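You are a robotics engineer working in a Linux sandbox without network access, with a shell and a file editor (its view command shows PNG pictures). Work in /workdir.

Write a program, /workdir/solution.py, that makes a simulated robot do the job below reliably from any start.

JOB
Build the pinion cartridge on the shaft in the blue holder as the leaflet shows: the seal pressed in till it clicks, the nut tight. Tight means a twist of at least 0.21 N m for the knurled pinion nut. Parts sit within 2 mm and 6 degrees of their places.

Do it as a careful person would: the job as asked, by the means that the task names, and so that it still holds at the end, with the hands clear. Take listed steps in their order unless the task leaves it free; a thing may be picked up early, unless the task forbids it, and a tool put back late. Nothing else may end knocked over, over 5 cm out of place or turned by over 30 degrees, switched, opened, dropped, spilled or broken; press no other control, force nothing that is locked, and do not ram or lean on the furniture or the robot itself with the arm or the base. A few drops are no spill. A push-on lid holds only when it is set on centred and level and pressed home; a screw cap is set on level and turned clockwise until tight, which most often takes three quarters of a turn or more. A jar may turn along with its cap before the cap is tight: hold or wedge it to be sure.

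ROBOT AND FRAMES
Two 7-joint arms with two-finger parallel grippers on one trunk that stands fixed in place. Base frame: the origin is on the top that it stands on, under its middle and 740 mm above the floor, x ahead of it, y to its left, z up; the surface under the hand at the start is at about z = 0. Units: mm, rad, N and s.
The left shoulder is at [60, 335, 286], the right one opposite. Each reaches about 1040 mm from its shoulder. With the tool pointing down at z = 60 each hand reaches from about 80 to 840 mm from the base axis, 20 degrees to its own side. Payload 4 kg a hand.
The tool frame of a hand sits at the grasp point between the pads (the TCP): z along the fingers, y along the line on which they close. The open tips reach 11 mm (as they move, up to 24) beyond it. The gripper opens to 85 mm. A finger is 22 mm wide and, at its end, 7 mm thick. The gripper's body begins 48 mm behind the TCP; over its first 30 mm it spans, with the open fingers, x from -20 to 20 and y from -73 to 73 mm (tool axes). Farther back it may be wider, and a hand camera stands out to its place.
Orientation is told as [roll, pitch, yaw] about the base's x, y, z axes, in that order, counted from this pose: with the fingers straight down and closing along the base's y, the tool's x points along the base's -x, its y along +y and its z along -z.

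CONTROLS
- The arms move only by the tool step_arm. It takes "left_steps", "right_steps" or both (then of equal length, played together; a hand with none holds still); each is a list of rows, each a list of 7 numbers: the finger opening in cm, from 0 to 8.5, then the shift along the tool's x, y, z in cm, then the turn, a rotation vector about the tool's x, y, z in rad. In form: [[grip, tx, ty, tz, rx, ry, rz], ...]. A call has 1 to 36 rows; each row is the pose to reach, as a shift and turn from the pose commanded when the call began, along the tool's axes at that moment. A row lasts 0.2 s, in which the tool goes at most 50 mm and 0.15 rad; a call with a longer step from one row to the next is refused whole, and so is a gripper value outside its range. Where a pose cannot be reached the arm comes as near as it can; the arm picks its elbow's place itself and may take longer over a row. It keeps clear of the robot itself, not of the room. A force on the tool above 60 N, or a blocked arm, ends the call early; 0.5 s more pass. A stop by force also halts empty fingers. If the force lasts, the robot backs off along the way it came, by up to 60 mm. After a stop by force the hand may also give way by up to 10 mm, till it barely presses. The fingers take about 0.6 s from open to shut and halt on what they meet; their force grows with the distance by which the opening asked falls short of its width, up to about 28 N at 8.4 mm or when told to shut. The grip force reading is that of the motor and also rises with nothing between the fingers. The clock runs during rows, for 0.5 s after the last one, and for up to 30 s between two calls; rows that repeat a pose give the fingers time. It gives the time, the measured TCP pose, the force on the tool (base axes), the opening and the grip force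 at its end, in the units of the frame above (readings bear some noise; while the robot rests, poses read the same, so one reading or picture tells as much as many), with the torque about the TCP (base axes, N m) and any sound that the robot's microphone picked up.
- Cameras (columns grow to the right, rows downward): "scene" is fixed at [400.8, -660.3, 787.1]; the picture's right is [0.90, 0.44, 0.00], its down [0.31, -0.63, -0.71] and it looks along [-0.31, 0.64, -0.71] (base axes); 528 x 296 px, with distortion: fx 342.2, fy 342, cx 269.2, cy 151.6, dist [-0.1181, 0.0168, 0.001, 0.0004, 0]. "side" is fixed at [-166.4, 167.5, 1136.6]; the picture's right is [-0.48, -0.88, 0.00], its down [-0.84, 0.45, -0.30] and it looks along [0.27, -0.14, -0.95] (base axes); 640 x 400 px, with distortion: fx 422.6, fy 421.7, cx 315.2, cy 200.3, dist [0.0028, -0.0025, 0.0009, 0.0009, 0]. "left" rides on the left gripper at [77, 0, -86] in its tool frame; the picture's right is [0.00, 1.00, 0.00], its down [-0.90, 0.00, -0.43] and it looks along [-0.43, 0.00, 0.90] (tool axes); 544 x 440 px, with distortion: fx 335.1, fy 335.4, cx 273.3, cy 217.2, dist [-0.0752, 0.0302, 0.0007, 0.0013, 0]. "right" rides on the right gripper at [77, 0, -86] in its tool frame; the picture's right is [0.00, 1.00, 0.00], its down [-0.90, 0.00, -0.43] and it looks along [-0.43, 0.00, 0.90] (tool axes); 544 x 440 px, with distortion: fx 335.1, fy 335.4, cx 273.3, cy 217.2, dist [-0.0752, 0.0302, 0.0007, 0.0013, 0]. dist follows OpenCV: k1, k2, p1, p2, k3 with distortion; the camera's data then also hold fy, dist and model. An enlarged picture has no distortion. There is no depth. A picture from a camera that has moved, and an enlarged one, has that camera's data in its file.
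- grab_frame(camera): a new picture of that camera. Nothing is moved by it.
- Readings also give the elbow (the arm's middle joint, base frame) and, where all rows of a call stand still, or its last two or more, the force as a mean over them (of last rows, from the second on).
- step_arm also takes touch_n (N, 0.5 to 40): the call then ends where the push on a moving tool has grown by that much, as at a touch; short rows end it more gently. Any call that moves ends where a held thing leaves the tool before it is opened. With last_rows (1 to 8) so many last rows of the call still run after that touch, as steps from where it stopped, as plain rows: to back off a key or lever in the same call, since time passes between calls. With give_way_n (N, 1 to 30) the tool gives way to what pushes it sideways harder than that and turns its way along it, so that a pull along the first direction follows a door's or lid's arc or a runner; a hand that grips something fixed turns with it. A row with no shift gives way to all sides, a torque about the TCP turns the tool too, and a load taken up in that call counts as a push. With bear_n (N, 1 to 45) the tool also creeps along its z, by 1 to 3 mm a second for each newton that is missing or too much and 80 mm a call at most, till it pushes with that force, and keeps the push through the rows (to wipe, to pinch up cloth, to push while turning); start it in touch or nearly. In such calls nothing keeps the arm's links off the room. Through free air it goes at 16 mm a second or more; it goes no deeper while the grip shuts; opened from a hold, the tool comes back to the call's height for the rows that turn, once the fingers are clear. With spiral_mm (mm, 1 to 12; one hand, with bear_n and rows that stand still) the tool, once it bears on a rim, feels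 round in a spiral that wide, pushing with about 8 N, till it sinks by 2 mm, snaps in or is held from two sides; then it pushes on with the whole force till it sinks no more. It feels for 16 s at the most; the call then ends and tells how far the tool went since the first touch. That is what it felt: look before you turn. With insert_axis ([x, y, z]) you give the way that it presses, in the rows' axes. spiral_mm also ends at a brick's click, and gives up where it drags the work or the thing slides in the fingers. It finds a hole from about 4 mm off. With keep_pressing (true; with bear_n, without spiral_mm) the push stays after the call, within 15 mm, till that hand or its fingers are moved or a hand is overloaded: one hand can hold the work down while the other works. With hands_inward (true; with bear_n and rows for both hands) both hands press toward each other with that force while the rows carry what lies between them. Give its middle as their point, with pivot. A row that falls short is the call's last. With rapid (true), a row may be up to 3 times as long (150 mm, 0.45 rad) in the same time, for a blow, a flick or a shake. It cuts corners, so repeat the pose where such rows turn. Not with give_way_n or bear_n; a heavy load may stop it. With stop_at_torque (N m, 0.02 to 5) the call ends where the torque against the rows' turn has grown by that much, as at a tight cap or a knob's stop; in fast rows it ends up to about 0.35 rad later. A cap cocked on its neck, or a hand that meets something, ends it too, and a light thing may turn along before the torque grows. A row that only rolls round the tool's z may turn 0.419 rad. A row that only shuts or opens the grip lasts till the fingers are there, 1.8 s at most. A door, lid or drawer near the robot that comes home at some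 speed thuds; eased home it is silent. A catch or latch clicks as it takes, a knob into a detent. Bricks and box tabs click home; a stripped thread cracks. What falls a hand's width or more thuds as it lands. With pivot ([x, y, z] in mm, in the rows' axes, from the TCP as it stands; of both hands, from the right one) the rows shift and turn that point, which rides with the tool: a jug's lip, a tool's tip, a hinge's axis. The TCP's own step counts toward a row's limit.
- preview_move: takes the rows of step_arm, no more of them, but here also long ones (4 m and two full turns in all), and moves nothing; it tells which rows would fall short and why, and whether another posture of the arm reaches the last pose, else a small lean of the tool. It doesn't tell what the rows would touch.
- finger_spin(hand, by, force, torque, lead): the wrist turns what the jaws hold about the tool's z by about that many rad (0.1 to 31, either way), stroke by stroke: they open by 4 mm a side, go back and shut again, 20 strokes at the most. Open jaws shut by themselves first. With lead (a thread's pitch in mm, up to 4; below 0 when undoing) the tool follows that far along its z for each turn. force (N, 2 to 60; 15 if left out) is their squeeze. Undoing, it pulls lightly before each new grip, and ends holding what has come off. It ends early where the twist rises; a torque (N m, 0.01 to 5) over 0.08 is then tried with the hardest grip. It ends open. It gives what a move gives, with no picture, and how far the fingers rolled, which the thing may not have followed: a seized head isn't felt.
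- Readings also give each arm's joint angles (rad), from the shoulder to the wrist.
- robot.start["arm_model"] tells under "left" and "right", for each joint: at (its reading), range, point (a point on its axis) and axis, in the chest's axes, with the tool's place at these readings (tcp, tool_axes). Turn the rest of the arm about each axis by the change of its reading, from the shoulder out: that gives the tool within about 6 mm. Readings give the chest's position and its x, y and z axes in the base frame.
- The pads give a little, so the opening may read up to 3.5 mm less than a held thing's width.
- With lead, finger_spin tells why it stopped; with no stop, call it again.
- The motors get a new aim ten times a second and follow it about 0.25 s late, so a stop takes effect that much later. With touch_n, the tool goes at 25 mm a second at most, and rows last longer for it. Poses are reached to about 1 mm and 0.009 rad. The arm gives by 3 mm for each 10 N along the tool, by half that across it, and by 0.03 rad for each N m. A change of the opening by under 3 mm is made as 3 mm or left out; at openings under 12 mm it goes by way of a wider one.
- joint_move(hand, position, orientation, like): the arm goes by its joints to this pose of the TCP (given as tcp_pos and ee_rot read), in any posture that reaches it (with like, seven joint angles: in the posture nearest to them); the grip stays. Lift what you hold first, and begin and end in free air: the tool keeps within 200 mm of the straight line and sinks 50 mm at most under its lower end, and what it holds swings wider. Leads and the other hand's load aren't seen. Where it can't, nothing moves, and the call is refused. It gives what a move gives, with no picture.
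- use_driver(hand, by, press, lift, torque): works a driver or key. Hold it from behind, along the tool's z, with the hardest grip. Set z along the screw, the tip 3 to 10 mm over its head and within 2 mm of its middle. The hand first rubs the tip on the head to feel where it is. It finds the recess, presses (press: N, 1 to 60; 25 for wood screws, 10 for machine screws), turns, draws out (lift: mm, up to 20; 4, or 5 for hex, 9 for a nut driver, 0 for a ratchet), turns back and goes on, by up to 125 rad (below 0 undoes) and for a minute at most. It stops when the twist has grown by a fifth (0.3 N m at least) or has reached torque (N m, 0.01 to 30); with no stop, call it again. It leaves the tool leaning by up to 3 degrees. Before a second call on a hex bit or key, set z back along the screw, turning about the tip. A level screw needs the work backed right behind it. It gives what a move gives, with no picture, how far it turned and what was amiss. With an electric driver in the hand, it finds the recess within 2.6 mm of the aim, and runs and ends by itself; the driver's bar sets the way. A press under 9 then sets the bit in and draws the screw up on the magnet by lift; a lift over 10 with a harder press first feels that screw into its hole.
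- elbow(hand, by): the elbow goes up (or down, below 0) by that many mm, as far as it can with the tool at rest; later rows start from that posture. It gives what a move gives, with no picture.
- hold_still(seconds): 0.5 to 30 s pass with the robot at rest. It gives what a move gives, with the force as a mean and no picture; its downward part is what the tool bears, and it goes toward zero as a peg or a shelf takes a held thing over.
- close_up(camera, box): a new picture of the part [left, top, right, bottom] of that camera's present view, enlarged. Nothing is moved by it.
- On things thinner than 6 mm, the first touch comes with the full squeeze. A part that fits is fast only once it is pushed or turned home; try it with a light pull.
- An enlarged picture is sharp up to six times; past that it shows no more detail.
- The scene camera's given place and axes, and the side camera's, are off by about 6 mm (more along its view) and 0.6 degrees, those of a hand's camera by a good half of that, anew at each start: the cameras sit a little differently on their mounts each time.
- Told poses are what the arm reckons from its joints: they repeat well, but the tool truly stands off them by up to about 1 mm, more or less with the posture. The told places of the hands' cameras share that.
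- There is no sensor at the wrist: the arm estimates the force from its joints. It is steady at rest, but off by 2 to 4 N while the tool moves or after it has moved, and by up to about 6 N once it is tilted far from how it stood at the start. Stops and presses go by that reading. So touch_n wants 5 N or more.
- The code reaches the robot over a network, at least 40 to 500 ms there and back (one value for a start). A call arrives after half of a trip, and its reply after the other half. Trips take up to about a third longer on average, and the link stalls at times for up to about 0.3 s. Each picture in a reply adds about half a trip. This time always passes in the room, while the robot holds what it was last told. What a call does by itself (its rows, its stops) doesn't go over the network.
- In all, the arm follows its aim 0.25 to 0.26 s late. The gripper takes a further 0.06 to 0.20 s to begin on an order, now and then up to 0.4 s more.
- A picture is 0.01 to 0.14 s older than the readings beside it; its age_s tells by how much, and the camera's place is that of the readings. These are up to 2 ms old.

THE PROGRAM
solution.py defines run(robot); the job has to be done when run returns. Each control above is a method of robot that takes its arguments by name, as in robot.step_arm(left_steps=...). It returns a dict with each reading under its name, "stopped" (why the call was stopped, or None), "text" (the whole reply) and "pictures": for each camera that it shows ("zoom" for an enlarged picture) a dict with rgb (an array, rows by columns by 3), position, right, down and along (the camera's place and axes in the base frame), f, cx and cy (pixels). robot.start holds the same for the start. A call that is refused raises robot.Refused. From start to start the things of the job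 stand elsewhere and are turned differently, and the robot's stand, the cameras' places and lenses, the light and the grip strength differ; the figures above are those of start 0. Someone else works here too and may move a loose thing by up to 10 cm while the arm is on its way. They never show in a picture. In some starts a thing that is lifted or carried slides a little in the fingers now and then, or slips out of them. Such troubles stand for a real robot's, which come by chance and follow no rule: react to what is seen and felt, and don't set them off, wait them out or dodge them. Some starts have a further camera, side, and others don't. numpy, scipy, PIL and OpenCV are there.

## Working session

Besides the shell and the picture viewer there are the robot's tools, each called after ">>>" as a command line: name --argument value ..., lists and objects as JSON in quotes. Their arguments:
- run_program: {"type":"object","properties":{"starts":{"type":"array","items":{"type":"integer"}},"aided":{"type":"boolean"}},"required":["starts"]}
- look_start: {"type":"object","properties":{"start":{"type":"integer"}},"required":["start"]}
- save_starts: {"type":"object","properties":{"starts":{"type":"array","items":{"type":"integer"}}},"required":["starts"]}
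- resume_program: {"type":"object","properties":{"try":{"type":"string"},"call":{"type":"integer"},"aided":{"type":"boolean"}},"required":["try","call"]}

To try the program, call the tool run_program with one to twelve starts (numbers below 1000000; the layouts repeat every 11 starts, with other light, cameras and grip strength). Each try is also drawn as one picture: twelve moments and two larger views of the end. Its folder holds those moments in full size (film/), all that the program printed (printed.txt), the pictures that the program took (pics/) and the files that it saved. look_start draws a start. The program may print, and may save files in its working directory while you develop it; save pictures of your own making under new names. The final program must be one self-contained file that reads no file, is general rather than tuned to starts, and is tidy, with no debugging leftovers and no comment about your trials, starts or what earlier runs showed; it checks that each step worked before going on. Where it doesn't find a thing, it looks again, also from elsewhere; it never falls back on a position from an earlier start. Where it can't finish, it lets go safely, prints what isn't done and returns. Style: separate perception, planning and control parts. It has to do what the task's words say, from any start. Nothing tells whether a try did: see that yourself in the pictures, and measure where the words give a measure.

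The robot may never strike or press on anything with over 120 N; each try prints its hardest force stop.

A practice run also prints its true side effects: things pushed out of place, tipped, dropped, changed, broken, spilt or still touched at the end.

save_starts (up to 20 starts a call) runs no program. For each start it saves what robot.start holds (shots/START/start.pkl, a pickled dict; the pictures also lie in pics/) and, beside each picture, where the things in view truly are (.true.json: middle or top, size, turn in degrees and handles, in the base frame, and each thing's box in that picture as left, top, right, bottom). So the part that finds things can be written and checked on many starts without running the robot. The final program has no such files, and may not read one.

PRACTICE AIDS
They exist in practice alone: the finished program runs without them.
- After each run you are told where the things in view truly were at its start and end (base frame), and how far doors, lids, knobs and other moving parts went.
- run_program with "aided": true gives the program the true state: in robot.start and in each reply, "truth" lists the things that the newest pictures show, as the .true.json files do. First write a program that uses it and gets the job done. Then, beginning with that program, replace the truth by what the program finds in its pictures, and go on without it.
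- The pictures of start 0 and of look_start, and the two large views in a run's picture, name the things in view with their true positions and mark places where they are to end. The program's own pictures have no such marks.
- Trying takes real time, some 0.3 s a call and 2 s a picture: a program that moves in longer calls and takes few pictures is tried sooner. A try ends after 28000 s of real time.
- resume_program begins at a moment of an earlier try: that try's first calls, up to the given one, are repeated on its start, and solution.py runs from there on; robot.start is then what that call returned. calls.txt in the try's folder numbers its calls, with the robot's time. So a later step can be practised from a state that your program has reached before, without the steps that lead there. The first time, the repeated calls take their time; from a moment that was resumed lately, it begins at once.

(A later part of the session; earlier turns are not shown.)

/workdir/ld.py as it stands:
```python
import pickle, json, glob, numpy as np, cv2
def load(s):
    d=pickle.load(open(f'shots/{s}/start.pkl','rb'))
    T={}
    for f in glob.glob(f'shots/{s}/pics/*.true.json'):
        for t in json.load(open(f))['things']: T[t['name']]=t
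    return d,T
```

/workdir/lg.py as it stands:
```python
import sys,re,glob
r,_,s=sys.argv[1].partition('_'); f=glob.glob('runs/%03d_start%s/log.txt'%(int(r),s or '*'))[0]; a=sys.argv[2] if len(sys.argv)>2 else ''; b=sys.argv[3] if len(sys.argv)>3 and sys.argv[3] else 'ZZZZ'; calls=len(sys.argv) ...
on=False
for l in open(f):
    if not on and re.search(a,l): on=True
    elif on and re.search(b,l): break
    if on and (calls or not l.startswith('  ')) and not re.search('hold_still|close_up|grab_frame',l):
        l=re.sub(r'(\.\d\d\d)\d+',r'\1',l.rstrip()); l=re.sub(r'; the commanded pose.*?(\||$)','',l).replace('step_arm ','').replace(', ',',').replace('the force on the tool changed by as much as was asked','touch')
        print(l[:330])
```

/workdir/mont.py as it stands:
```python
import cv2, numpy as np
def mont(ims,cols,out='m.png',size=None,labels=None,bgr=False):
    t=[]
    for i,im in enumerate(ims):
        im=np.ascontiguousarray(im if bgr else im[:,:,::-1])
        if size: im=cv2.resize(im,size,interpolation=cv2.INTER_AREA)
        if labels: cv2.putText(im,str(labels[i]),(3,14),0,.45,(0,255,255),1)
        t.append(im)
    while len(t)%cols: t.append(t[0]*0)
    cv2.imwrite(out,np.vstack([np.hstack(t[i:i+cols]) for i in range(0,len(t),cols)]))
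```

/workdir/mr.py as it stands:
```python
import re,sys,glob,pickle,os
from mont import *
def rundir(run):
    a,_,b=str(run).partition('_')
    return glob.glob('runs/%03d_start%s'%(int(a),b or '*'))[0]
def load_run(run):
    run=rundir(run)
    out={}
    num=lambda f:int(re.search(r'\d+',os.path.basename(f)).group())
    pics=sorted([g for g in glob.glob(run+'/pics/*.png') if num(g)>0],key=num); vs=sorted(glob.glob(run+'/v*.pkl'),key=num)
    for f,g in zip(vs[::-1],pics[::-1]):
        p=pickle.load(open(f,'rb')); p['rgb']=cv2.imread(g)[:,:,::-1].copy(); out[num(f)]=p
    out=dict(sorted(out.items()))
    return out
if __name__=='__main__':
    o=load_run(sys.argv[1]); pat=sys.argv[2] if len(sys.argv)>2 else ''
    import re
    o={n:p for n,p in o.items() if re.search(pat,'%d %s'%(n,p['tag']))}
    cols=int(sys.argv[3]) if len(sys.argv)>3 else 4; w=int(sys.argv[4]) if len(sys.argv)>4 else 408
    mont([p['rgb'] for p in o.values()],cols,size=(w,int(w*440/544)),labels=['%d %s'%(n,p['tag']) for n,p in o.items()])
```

View /workdir/start0/pics/000_side.png

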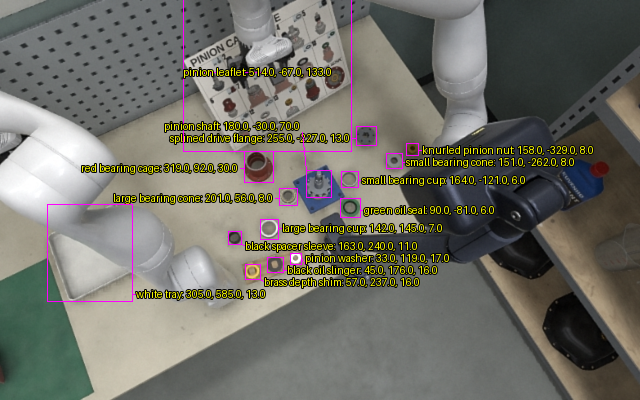

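View /workdir/start0/pics/000_scene.png

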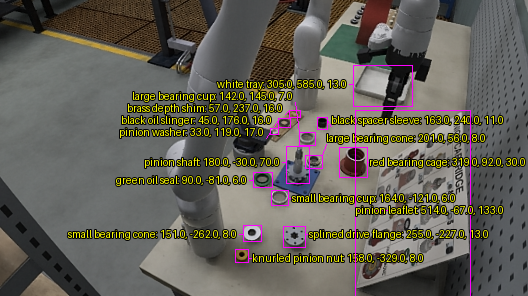

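```bash
cd /workdir && sed -n '/^def run/,$p' runs/022_start0/solution.py; python3 lg.py 22 '' '' c | cut -c1-260 | head -50; sed -n '/^def run/,$p' runs/020_start0/solution.py; python3 lg.py 20 'pressed' '' c | head -12
```

```text
def run(robot):
    robot, job = begin(robot, '/workdir/runs/021_start0/ck_11.pk')
    part, bench = NUT, job.bench
    pick, place = job.choose(part)
    arm = job.arms[pick.hand]
    job.pick(part, pick)
    half = 0.75

    def waypoints(axes, leans):
        turns = rot(np.array([half, half, 0, -half])[:, None] * UP) @ axes
        return bench.axis + hold_offset(turns, leans + np.zeros(4), part) + np.array([165, 122, 122, 122])[:, None] * UP, turns
    st = job.planner.stances(arm.hand, ALL_YAWS, [pick.lean], waypoints, hand_balls(44), NO_POSTS)
    stance = st[0]
    log('stance', stance.cost, stance.postures)
    job.scout.go(arm, stance)
    arm.move(stance.points[0] - 24 * UP)
    for _ in range(4):
        view, held, tip = job.sight(arm, part, stance.lean, 'align')
        bench.tip = np.append(tip.foot[:2], SHAFT_TOP)
        miss = (bench.tip - held.foot) * [1, 1, 0]
        log('miss', miss)
        if np.linalg.norm(miss) < 0.4:
            break
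        aim = arm.aim + miss * 0.7
        aim[2] += 138 - held.foot[2]
        arm.follow([(aim + 6 * UP, arm.aim_axes)] * 2 + [(aim + 3 * UP, arm.aim_axes), (aim, arm.aim_axes)])
    above = arm.tcp[2] - held.foot[2]
    touched = arm.feel(np.append(arm.aim[:2], 120 + above), speed=6)
    log('down', arm.tcp[2] - above, touched)
    job.sight(arm, part, stance.lean, 'down')
    truth(robot, part)
    save(job, robot, 12)
    pivot = bench.axis + (arm.aim - arm.tcp) * [1, 1, 0]

    def turn(angle, **o):
        n = int(np.ceil(abs(angle) / 0.12))
        return arm.follow([(pivot + rot(a * UP) @ (arm.aim - pivot), rot(a * UP) @ arm.aim_axes) for a in np.arange(1, n + 1) / n * angle], **o)
    for k in range(8):
        log('=== stroke', k)
        try:
            for _ in range(3):
                turn(-2 * half / 3)
            job.sight(arm, part, stance.lean, 'stroke %d' % k)
            truth(robot, part)
            arm.grip(44)
            turn(2 * half)
            arm.grip(14)
        except Trouble as e:
            log(e)
   394 left  t 537.5 [287.1,137.5,659.1] [0.384,-0.316,-1.616] F [0.4,0.0,-1.7] M [-0.08,-0.08,-0.26] w 45.9 0.0
   395 joint_move right  t 540.5 [357.0,-328.7,659.0] [0.27,-0.412,-0.601] F [0.1,1.2,1.3] M [-0.19,0.03,-0.02] w 44.0 0.0
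   396 joint_move left  t 552.0 [163.1,-320.9,82.5] [-0.003,0.526,1.044] F [-2.4,-0.9,1.5] M [0.42,-0.4,0.09] w 45.9 0.2
hover [158.54,-328.69,-0.25] 0.856 [0.990,0.720]
   399 left  t 554.2 [163.2,-320.8,49.5] [-0.003,0.527,1.045] F [-1.2,-1.3,-0.2] M [0.35,-0.12,0.07] w 45.9 0.0
   400 left {'touch_n': 6.0} t 555.8 [162.7,-320.4,28.3] [-0.003,0.527,1.045] F [-1.8,-0.5,0.7] M [0.34,-0.16,0.16] w 45.9 0.0
around [158.4,-328.5,-0.38] 0.854 False
   403 left  t 558.4 [162.9,-320.6,28.6] [-0.003,0.527,1.045] F [-1.4,-0.7,1.3] M [0.39,-0.16,0.15] w 31.8 27.6
   404 left  t 559.4 [162.6,-320.3,43.5] [-0.004,0.527,1.044] F [-1.1,0.0,-1.4] M [0.12,-0.14,0.07] w 31.8 28.1
   405 left  t 560.4 [163.0,-320.9,82.7] [0.002,0.524,1.049] F [-1.5,-0.7,-2.3] M [0.24,-0.03,0.05] w 31.8 27.4
stance 0.0 [[0.8,0.31,0.0,2.06,-0.69,0.91,2.06],[0.78,0.4,-0.02,2.12,-0.76,0.79,2.18],[0.83,0.59,-0.1,1.75,-0.39,1.16,2.44],[0.97,0.73,-0.22,1.48,-0.06,1.43,2.74]]
   406 joint_move left  t 562.9 [187.7,-23.6,243.9] [-0.002,0.522,0.754] F [-2.7,0.5,-1.0] M [0.03,-0.4,0.22] w 31.8 27.7
   407 joint_move left  t 564.0 [187.4,-24.2,193.7] [0.0,0.522,0.754] F [-2.4,1.2,-0.4] M [0.08,-0.33,0.37] w 31.8 27.7
   408 left  t 564.8 [187.0,-23.8,169.9] [0.0,0.524,0.754] F [-1.4,0.7,-0.5] M [0.02,-0.18,0.27] w 31.8 28.1
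sight held [0.17,-0.02,-0.36] [-0.01,0.1] 0.973 tip [180.33,-30.56,131.96] 0.809
miss [-0.21,-0.5,-0.0]
   411 left  t 567.5 [187.4,-24.7,167.1] [0.0,0.522,0.754] F [-2.4,-0.4,0.6] M [0.21,-0.35,0.25] w 31.8 27.3
sight held [-0.26,0.04,-0.16] [-0.01,0.09] 0.972 tip [180.22,-30.59,131.99] 0.967
miss [-0.32,0.27,-0.0]
   414 left  t 570.1 [187.1,-24.7,166.2] [0.0,0.522,0.754] F [-1.1,-0.1,-1.2] M [0.1,-0.06,0.16] w 31.8 28.2
sight held [-0.16,0.04,0.21] [-0.0,0.08] 0.974 tip [180.37,-30.58,131.97] 0.965
miss [0.02,0.28,-0.0]
   417 left {'touch_n': 6.0} t 573.7 [187.0,-24.3,158.5] [0.0,0.522,0.754] F [-1.1,0.5,-0.9] M [0.19,-0.08,0.07] w 31.8 28.3 stopped in row 9 (left hand): touch
down 129.76 True
sight held [-0.16,0.06,-0.2] [-0.07,0.13] 0.97 tip [180.21,-30.47,132.02] 0.993
TRUTH [[180.0,-30.0,138.0],-79.0,0,[130.0,146.0]]
CHECKPOINT 12 419
=== stroke 0
   420 left  t 576.5 [189.0,-28.2,158.5] [-0.002,0.522,0.25] F [-0.9,-1.6,-0.8] M [0.2,-0.07,-0.03] w 31.8 27.8
   421 left  t 578.1 [189.1,-32.7,158.3] [-0.002,0.522,-0.248] F [0.0,-1.5,-3.1] M [0.12,0.2,-0.06] w 31.8 28.0
   422 left  t 579.7 [186.9,-36.8,158.2] [-0.004,0.522,-0.75] F [-3.8,0.5,-4.0] M [-0.14,0.03,0.07] w 31.8 28.4
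sight held [0.27,0.38,-0.12] [0.07,0.13] 0.987 tip [180.44,-30.32,132.04] 0.993
TRUTH [[180.0,-30.0,137.0],-165.0,0,[129.0,145.0]]
   425 left  t 582.1 [187.6,-37.1,159.0] [-0.004,0.522,-0.752] F [-0.8,0.9,-0.8] M [-0.07,0.19,-0.04] w 44.0 0.0
   426 left  t 585.3 [187.3,-23.6,158.9] [0.005,0.522,0.754] F [-0.2,0.2,0.7] M [0.17,0.09,0.11] w 44.0 0.0
   427 left  t 586.6 [187.3,-24.0,159.0] [0.007,0.523,0.754] F [-2.1,-0.8,1.5] M [0.32,0.05,0.0] w 31.8 27.4
=== stroke 1
   428 left  t 588.2 [189.9,-28.1,158.7] [0.004,0.525,0.255] F [-2.2,-0.4,-0.1] M [0.01,-0.07,0.16] w 31.8 27.9
   429 left  t 589.8 [189.7,-33.0,158.4] [0.002,0.525,-0.25] F [-1.7,-1.7,0.0] M [0.03,-0.04,0.04] w 31.8 27.7
   430 left  t 591.4 [187.4,-37.0,158.3] [0.002,0.525,-0.749] F [-2.4,-1.4,0.9] M [0.0,-0.08,-0.07] w 31.8 27.9
sight held [-0.31,0.59,-0.82] [0.08,0.14] 0.988 tip [180.36,-30.16,132.02] 0.994
TRUTH [[180.0,-30.0,137.0],109.0,0,[129.0,145.0]]
   433 left  t 593.9 [187.5,-36.9,158.3] [0.002,0.526,-0.747] F [-0.6,1.4,0.0] M [-0.07,0.08,0.0] w 44.0 0.0
   434 left  t 597.0 [187.4,-24.0,158.4] [-0.001,0.524,0.752] F [-0.2,-1.0,0.0] M [0.31,-0.06,-0.13] w 44.0 0.0
   435 left  t 598.4 [187.4,-23.8,158.4] [-0.001,0.524,0.752] F [-0.7,-1.1,-0.8] M [0.23,-0.13,-0.06] w 31.4 28.2
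=== stroke 2
   436 left  t 600.0 [189.6,-28.1,158.1] [-0.002,0.52,0.253] F [-1.7,0.7,0.0] M [-0.11,-0.06,0.29] w 31.4 28.0
   437 left  t 601.6 [189.6,-32.9,158.4] [-0.004,0.522,-0.253] F [-1.6,-0.7,1.4] M [-0.14,-0.03,0.13] w 31.4 27.6
   438 left  t 603.1 [187.6,-37.2,158.1] [-0.002,0.522,-0.756] F [-2.7,-0.4,-0.6] M [-0.14,-0.05,-0.07] w 31.4 27.7
sight held [-0.37,0.63,-0.95] [0.05,0.04] 0.988 tip [180.5,-30.37,132.02] 0.994
def run(robot):
    robot, job = begin(robot, '/workdir/runs/018_start0/ck_8.pk')
    for i, part in list(enumerate(LEAFLET_ORDER))[8:11]:
        log('=====', part.name)
        save(job, robot, i)
        job.fit(part)
        truth(robot, part)
        if part is SEAL:
            job.press(part, 21, 115, (8, 14, 20, 27, 35))
            truth(robot, part)
    save(job, robot, 11)
pressed 8 105.374 {'stopped': None,'time_s': 450.1,'pictures': {}}
   324 left {'bear_n': 14} t 452.3 [180.3,-31.0,129.7] [-0.002,0.516,-2.094] F [-3.1,-0.2,15.2] M [-0.41,0.16,-0.09] w 43.7 3.4
pressed 14 104.974 {'stopped': None,'time_s': 452.3,'pictures': {}}
   325 left {'bear_n': 20} t 454.5 [180.6,-31.1,128.3] [-0.003,0.513,-2.096] F [-3.8,-2.2,19.8] M [-0.23,0.37,0.01] w 44.0 4.4 heard: snap
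pressed 20 103.574 {'stopped': None,'time_s': 454.5,'heard': 'snap','pictures': {}}
   326 left {'bear_n': 27} t 456.6 [181.0,-30.9,128.1] [-0.004,0.51,-2.098] F [-4.0,-3.0,26.7] M [-0.26,0.55,0.05] w 44.8 6.8
pressed 27 103.374 {'stopped': None,'time_s': 456.6,'pictures': {}}
   327 left {'bear_n': 35} t 458.8 [181.1,-30.2,127.9] [-0.003,0.503,-2.101] F [-6.1,-5.6,35.6] M [-0.31,0.62,0.02] w 45.5 9.2
pressed 35 103.174 {'stopped': None,'time_s': 458.8,'pictures': {}}
   328 left  t 459.9 [182.3,-24.5,169.2] [-0.002,0.522,-2.096] F [0.7,1.7,-0.3] M [-0.31,0.21,-0.21] w 42.2 0.0 stopped in row 3 (left hand): the held thing left the tool
```

```bash
cd /workdir && for r in 23 24 25; do echo == $r; sed -n '/^def run/,$p' runs/0${r}_start0/solution.py | tail -12; python3 lg.py $r '' '' c | cut -c1-420 | grep -E 'spin|SPIN' | head -14; done; for s in 111 113 116 118; do grep -h recognise runs/026_start$s/log.txt | cut -c1-150; done
```

```text
== 23
        arm.grip(14)
    job.sight(arm, part, np.radians(30), 'fine')
    truth(robot, part)
    save(job, robot, 13)
    for k in range(4):
        for j in range(10):
            turn(-0.15)
            job.sight(arm, part, np.radians(30), 'fine')
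            log('FINE', arm.moment[2], robot.truth[NAMES[NUT]]['yaw'], robot.truth[NAMES[NUT]]['foot_top_z'], robot.truth['pinion shaft']['yaw'], np.degrees(arm.reading['left_ee_rot'][2]))
        arm.grip(44)
        turn(2 * half)
        arm.grip(14)
== 24
        arm.grip(44)
        arm.call('hold_still', seconds=1)
        log('Mz', m0, m1, arm.moment[2], f1 - arm.force)
        state('SHORT')
    arm.rise(190)
    axes = tool_axes(0.2, 0)
    arm.move(bench.axis + 190 * UP, axes)
    arm.move(bench.axis + (121 + 2 + 23.5) * UP, axes)
    for torque in (0.25, 0.35, 0.5, 1.0):
        arm.call('finger_spin', hand='left', by=2.0, force=28, torque=torque, lead=1.5)
        robot.grab_frame(camera='left')
        state('SPIN %s' % torque)
   730 finger_spin left {'by': 2.0,'force': 28,'torque': 0.25,'lead': 1.5} t 973.5 [180.6,-30.2,145.3] [0.006,-0.003,0.113] F [-1.0,0.9,0.6] M [-0.12,-0.12,-0.05] w 48.1 0.0 fingers rolled: 0.017 | strokes: 2 | stopped: the twist at the wrist rose to the torque asked for
SPIN 0.25 63.0 [121.0,137.0] -97.0 6.474
   732 finger_spin left {'by': 2.0,'force': 28,'torque': 0.35,'lead': 1.5} t 986.9 [180.5,-30.3,145.5] [0.0,-0.002,-0.269] F [-1.5,1.2,-1.7] M [-0.07,-0.2,-0.1] w 48.5 0.0 fingers rolled: 0.297 | strokes: 2 | stopped: the twist at the wrist rose to the torque asked for
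SPIN 0.35 61.0 [121.0,137.0] -99.0 -15.413
   734 finger_spin left {'by': 2.0,'force': 28,'torque': 0.5,'lead': 1.5} t 1004.2 [180.4,-30.8,145.7] [0.0,-0.007,-1.201] F [0.2,1.7,-0.2] M [-0.23,0.11,-0.16] w 46.6 0.0 fingers rolled: 2.007 | strokes: 3
SPIN 0.5 61.0 [121.0,137.0] -99.0 -68.812
   736 finger_spin left {'by': 2.0,'force': 28,'torque': 1.0,'lead': 1.5} t 1028.6 [180.2,-30.1,145.4] [-0.002,0.001,-1.077] F [-1.0,-0.1,0.0] M [-0.02,-0.09,-0.07] w 46.6 0.2 fingers rolled: 2.007 | strokes: 3
SPIN 1.0 61.0 [121.0,137.0] -99.0 -61.708
== 25
    def state(tag):
        robot.grab_frame(camera='left')
        log(tag, [robot.truth[n][k] for n in (NAMES[NUT], 'pinion shaft') for k in ('centre', 'yaw', 'tilt')], robot.truth[NAMES[NUT]]['foot_top_z'])
    arm.rise(190)
    axes = tool_axes(0.2, np.radians(LEAN))
    at = bench.axis + 139 * UP - 17 * axes[:, 2]
    arm.move(at + 40 * UP, axes)
    arm.move(at)
    for k in range(4):
        arm.call('finger_spin', hand='left', by=31, force=20, torque=0.3, lead=1.5)
        state('SPIN')
LEAN = 7
   429 finger_spin left {'by': 31,'force': 20,'torque': 0.3,'lead': 1.5} t 650.4 [182.7,-30.3,156.7] [-0.098,-0.072,-2.079] F [0.2,0.9,1.4] M [-0.01,0.16,0.01] w 47.7 0.0 fingers rolled: 14.835 | strokes: 6
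SPIN [[180.0,-30.0,134.0],75.0,0,[180.0,-30.0,70.0],-91.0,0] [126.0,142.0]
   431 finger_spin left {'by': 31,'force': 20,'torque': 0.3,'lead': 1.5} t 710.4 [182.7,-30.1,158.1] [-0.101,-0.072,-2.084] F [-0.9,0.7,-1.6] M [-0.1,-0.03,-0.03] w 48.1 0.0 fingers rolled: 12.566 | strokes: 5
SPIN [[180.0,-30.0,131.0],76.0,0,[180.0,-30.0,70.0],-92.0,0] [123.0,139.0]
   433 finger_spin left {'by': 31,'force': 20,'torque': 0.3,'lead': 1.5} t 737.7 [184.3,-28.6,164.9] [-0.071,0.098,-0.445] F [-0.2,0.5,-0.4] M [0.0,0.01,-0.01] w 0.0 22.8 fingers rolled: 1.222 | strokes: 2 | stopped: the grip shut on nothing
SPIN [[180.0,-30.0,130.0],3.0,0,[180.0,-30.0,70.0],-92.0,0] [122.0,138.0]
   435 finger_spin left {'by': 31,'force': 20,'torque': 0.3,'lead': 1.5} t 739.9 [184.3,-28.7,164.9] [-0.071,0.098,-0.445] F [-0.3,0.5,-0.4] M [-0.01,0.0,-0.03] w 0.0 22.8 fingers rolled: 0.0 | strokes: 0 | stopped: the jaws are shut,and hold nothing
SPIN [[180.0,-30.0,130.0],3.0,0,[180.0,-30.0,70.0],-92.0,0] [122.0,138.0]
recognise [234.08, -185.47, 0.0] [('large bearing cup', 0.97, np.float64(0.3))]
recognise [35.08, -112.47, 15.0] [('brass shim', 0.92, np.float64(11.3))]
recognise [52.08, -172.47, 15.0] [('oil slinger', 0.88, np.float64(13.1))]
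recognise [234.08, -92.47, 0.0] [('spacer sleeve', 0.96, np.float64(-1.0))]
recognise [65.57, -226.98, 15.0] [('washer', 0.97, np.float64(13.2))]
recognise [252.57, -282.98, 0.0] [('bearing cage', 0.98, np.float64(-0.4))]
recognise [147.57, -348.98, 0.0] [('large bearing cone', 0.96, np.float64(0.2)), ('small bearing cone', 0.44, np.float64(2.4))]
recognise [498.57, -364.98, 15.0] []
recognise [126.84, -670.85, 0.0] [('small bearing cone', 0.95, np.float64(0.7))]
recognise [212.84, -522.85, 0.0] [('small bearing cup', 0.97, np.float64(1.2))]
recognise [59.84, -520.85, 0.0] [('oil seal', 0.91, np.float64(-2.8)), ('spacer sleeve', 0.45, np.float64(-0.2))]
recognise [267.84, -607.85, 0.0] [('drive flange', 0.74, np.float64(-2.1))]
recognise [7.84, -653.85, 0.0] [('nut', 0.79, np.float64(-2.0))]
recognise [327.7, -80.72, 0.0] [('washer', 0.96, np.float64(17.2))]
recognise [281.7, 203.28, 0.0] [('oil seal', 0.95, np.float64(0.5)), ('spacer sleeve', 0.44, np.float64(-4.2))]
recognise [197.7, 105.28, 0.0] [('small bearing cup', 0.94, np.float64(3.9))]
recognise [278.7, 269.28, 0.0] [('nut', 0.87, np.float64(0.8))]
recognise [320.7, 0.28, 0.0] [('large bearing cone', 0.9, np.float64(2.9)), ('large bearing cup', 0.61, np.float64(-5.7))]
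recognise [119.7, 189.28, 0.0] [('small bearing cone', 0.69, np.float64(2.0))]
recognise [82.7, -84.72, 0.0] [('large bearing cup', 0.75, np.float64(4.5))]
recognise [96.39, -192.64, 0.0] [('bearing cage', 0.94, np.float64(3.0))]
recognise [312.39, -196.64, 15.0] [('brass shim', 0.97, np.float64(14.8))]
recognise [142.39, -299.64, 0.0] [('spacer sleeve', 0.91, np.float64(0.9))]
recognise [319.39, -134.64, 15.0] [('oil slinger', 0.9, np.float64(16.4)), ('small bearing cup', 0.34, np.float64(-3.5))]
recognise [5.1, 189.04, 0.0] [('drive flange', 0.61, np.float64(1.9))]
recognise [193.58, -175.68, 0.0] [('large bearing cup', 0.55, np.float64(2.5))]
recognise [232.58, 33.32, 0.0] [('small bearing cup', 0.91, np.float64(-6.7))]
recognise [186.58, 189.32, 15.0] [('oil seal', 0.87, np.float64(-7.6)), ('spacer sleeve', 0.48, np.float64(5.1))]
recognise [148.58, 327.32, 0.0] [('nut', 0.76, np.float64(-6.3))]
recognise [175.58, -76.68, 0.0] [('large bearing cone', 0.83, np.float64(-9.1)), ('small bearing cone', 0.41, np.float64(1.1))]
recognise [162.58, 265.32, 0.0] [('small bearing cone', 0.76, np.float64(-7.1))]
recognise [73.58, 181.32, 0.0] [('drive flange', 0.68, np.float64(-7.8))]
recognise [286.25, -138.89, 15.0] [('washer', 0.85, np.float64(3.6))]
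recognise [191.25, -180.89, 0.0] [('large bearing cup', 0.88, np.float64(-9.1))]
recognise [58.25, -152.89, 0.0] [('bearing cage', 0.89, np.float64(-8.7))]
recognise [277.25, -193.89, 15.0] [('oil slinger', 0.78, np.float64(4.5))]
recognise [14.25, -257.89, 0.0] [('spacer sleeve', 0.8, np.float64(-6.9))]
recognise [270.25, -255.89, 15.0] [('brass shim', 0.82, np.float64(4.0))]
recognise [312.82, 208.52, 0.0] [('nut', 0.97, np.float64(-1.3))]
recognise [183.82, -131.48, 0.0] [('large bearing cup', 0.95, np.float64(-2.0))]
recognise [275.82, -259.48, 0.0] [('spacer sleeve', 0.87, np.float64(-6.2))]
recognise [228.82, 92.52, 0.0] [('oil seal', 0.94, np.float64(-1.7)), ('spacer sleeve', 0.51, np.float64(-1.8))]
recognise [281.82, 18.52, 15.0] [('large bearing cone', 0.92, np.float64(-1.0))]
recognise [110.82, 163.52, 0.0] [('small bearing cup', 0.81, np.float64(0.6))]
recognise [178.82, 288.52, 0.0] [('small bearing cone', 0.72, np.float64(0.9))]
recognise [11.82, 101.52, 0.0] [('drive flange', 0.67, np.float64(-1.6))]
recognise [300.04, -79.2, 15.0] [('washer', 0.96, np.float64(12.3))]
recognise [292.04, -199.2, 15.0] [('brass shim', 0.93, np.float64(11.2))]
recognise [18.04, -145.2, 0.0] [('bearing cage', 0.94, np.float64(-1.6))]
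recognise [295.04, -137.2, 15.0] [('oil slinger', 0.93, np.float64(13.7))]
```

```bash
cd /workdir && python3 mr.py 26_113 'survey' 3 544 && cp m.png m1.png && python3 mr.py 18 '(hover|around) (brass|oil sl)' 4 408 && python3 - <<'E'
from ld import *
d,T=load(0)
for n,t in T.items(): print(n,{k:v for k,v in t.items() if k not in('name','box','handles')})
E
```

```text
brass depth shim {'centre': [57.0, 237.0, 16.0], 'size': [38.0, 38.0, 1.0], 'yaw': -101.0, 'tilt': 0, 'foot_top_z': [15.0, 16.0]}
large bearing cone {'centre': [201.0, 56.0, 8.0], 'size': [50.0, 50.0, 16.0], 'yaw': -56.0, 'tilt': 0, 'foot_top_z': [0.0, 16.0]}
large bearing cup {'centre': [142.0, 145.0, 7.0], 'size': [52.0, 52.0, 13.0], 'yaw': -68.0, 'tilt': 0, 'foot_top_z': [0.0, 13.0]}
black spacer sleeve {'centre': [163.0, 240.0, 11.0], 'size': [33.0, 33.0, 22.0], 'yaw': -126.0, 'tilt': 0, 'foot_top_z': [0.0, 22.0]}
red bearing cage {'centre': [319.0, 92.0, 30.0], 'size': [82.0, 82.0, 59.0], 'yaw': -87.0, 'tilt': 0, 'foot_top_z': [0.0, 59.0]}
small bearing cup {'centre': [164.0, -121.0, 6.0], 'size': [47.0, 47.0, 12.0], 'yaw': -93.0, 'tilt': 0, 'foot_top_z': [0.0, 12.0]}
small bearing cone {'centre': [151.0, -262.0, 8.0], 'size': [45.0, 45.0, 15.0], 'yaw': -102.0, 'tilt': 0, 'foot_top_z': [0.0, 15.0]}
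black oil slinger {'centre': [45.0, 176.0, 16.0], 'size': [42.0, 42.0, 2.0], 'yaw': -101.0, 'tilt': 0, 'foot_top_z': [15.0, 17.0]}
splined drive flange {'centre': [255.0, -227.0, 13.0], 'size': [56.0, 56.0, 25.0], 'yaw': -62.0, 'tilt': 0, 'foot_top_z': [0.0, 25.0]}
pinion washer {'centre': [33.0, 119.0, 17.0], 'size': [30.0, 30.0, 3.0], 'yaw': -101.0, 'tilt': 0, 'foot_top_z': [15.0, 18.0]}
green oil seal {'centre': [90.0, -81.0, 6.0], 'size': [56.0, 56.0, 12.0], 'yaw': -75.0, 'tilt': 0, 'foot_top_z': [0.0, 13.0]}
knurled pinion nut {'centre': [158.0, -329.0, 8.0], 'size': [32.0, 32.0, 16.0], 'yaw': -62.0, 'tilt': 0, 'foot_top_z': [0.0, 16.0]}
pinion leaflet {'centre': [514.0, -67.0, 133.0], 'size': [420.0, 193.0, 265.0], 'yaw': -84.0, 'tilt': 0, 'foot_top_z': [0.0, 265.0]}
pinion shaft {'centre': [180.0, -30.0, 70.0], 'size': [68.0, 66.0, 124.0], 'yaw': -90.0, 'tilt': 0, 'foot_top_z': [8.0, 132.0]}
white tray {'centre': [305.0, 585.0, 13.0], 'size': [200.0, 200.0, 25.0], 'yaw': -90.0, 'tilt': 0, 'foot_top_z': [0.0, 25.0]}
```

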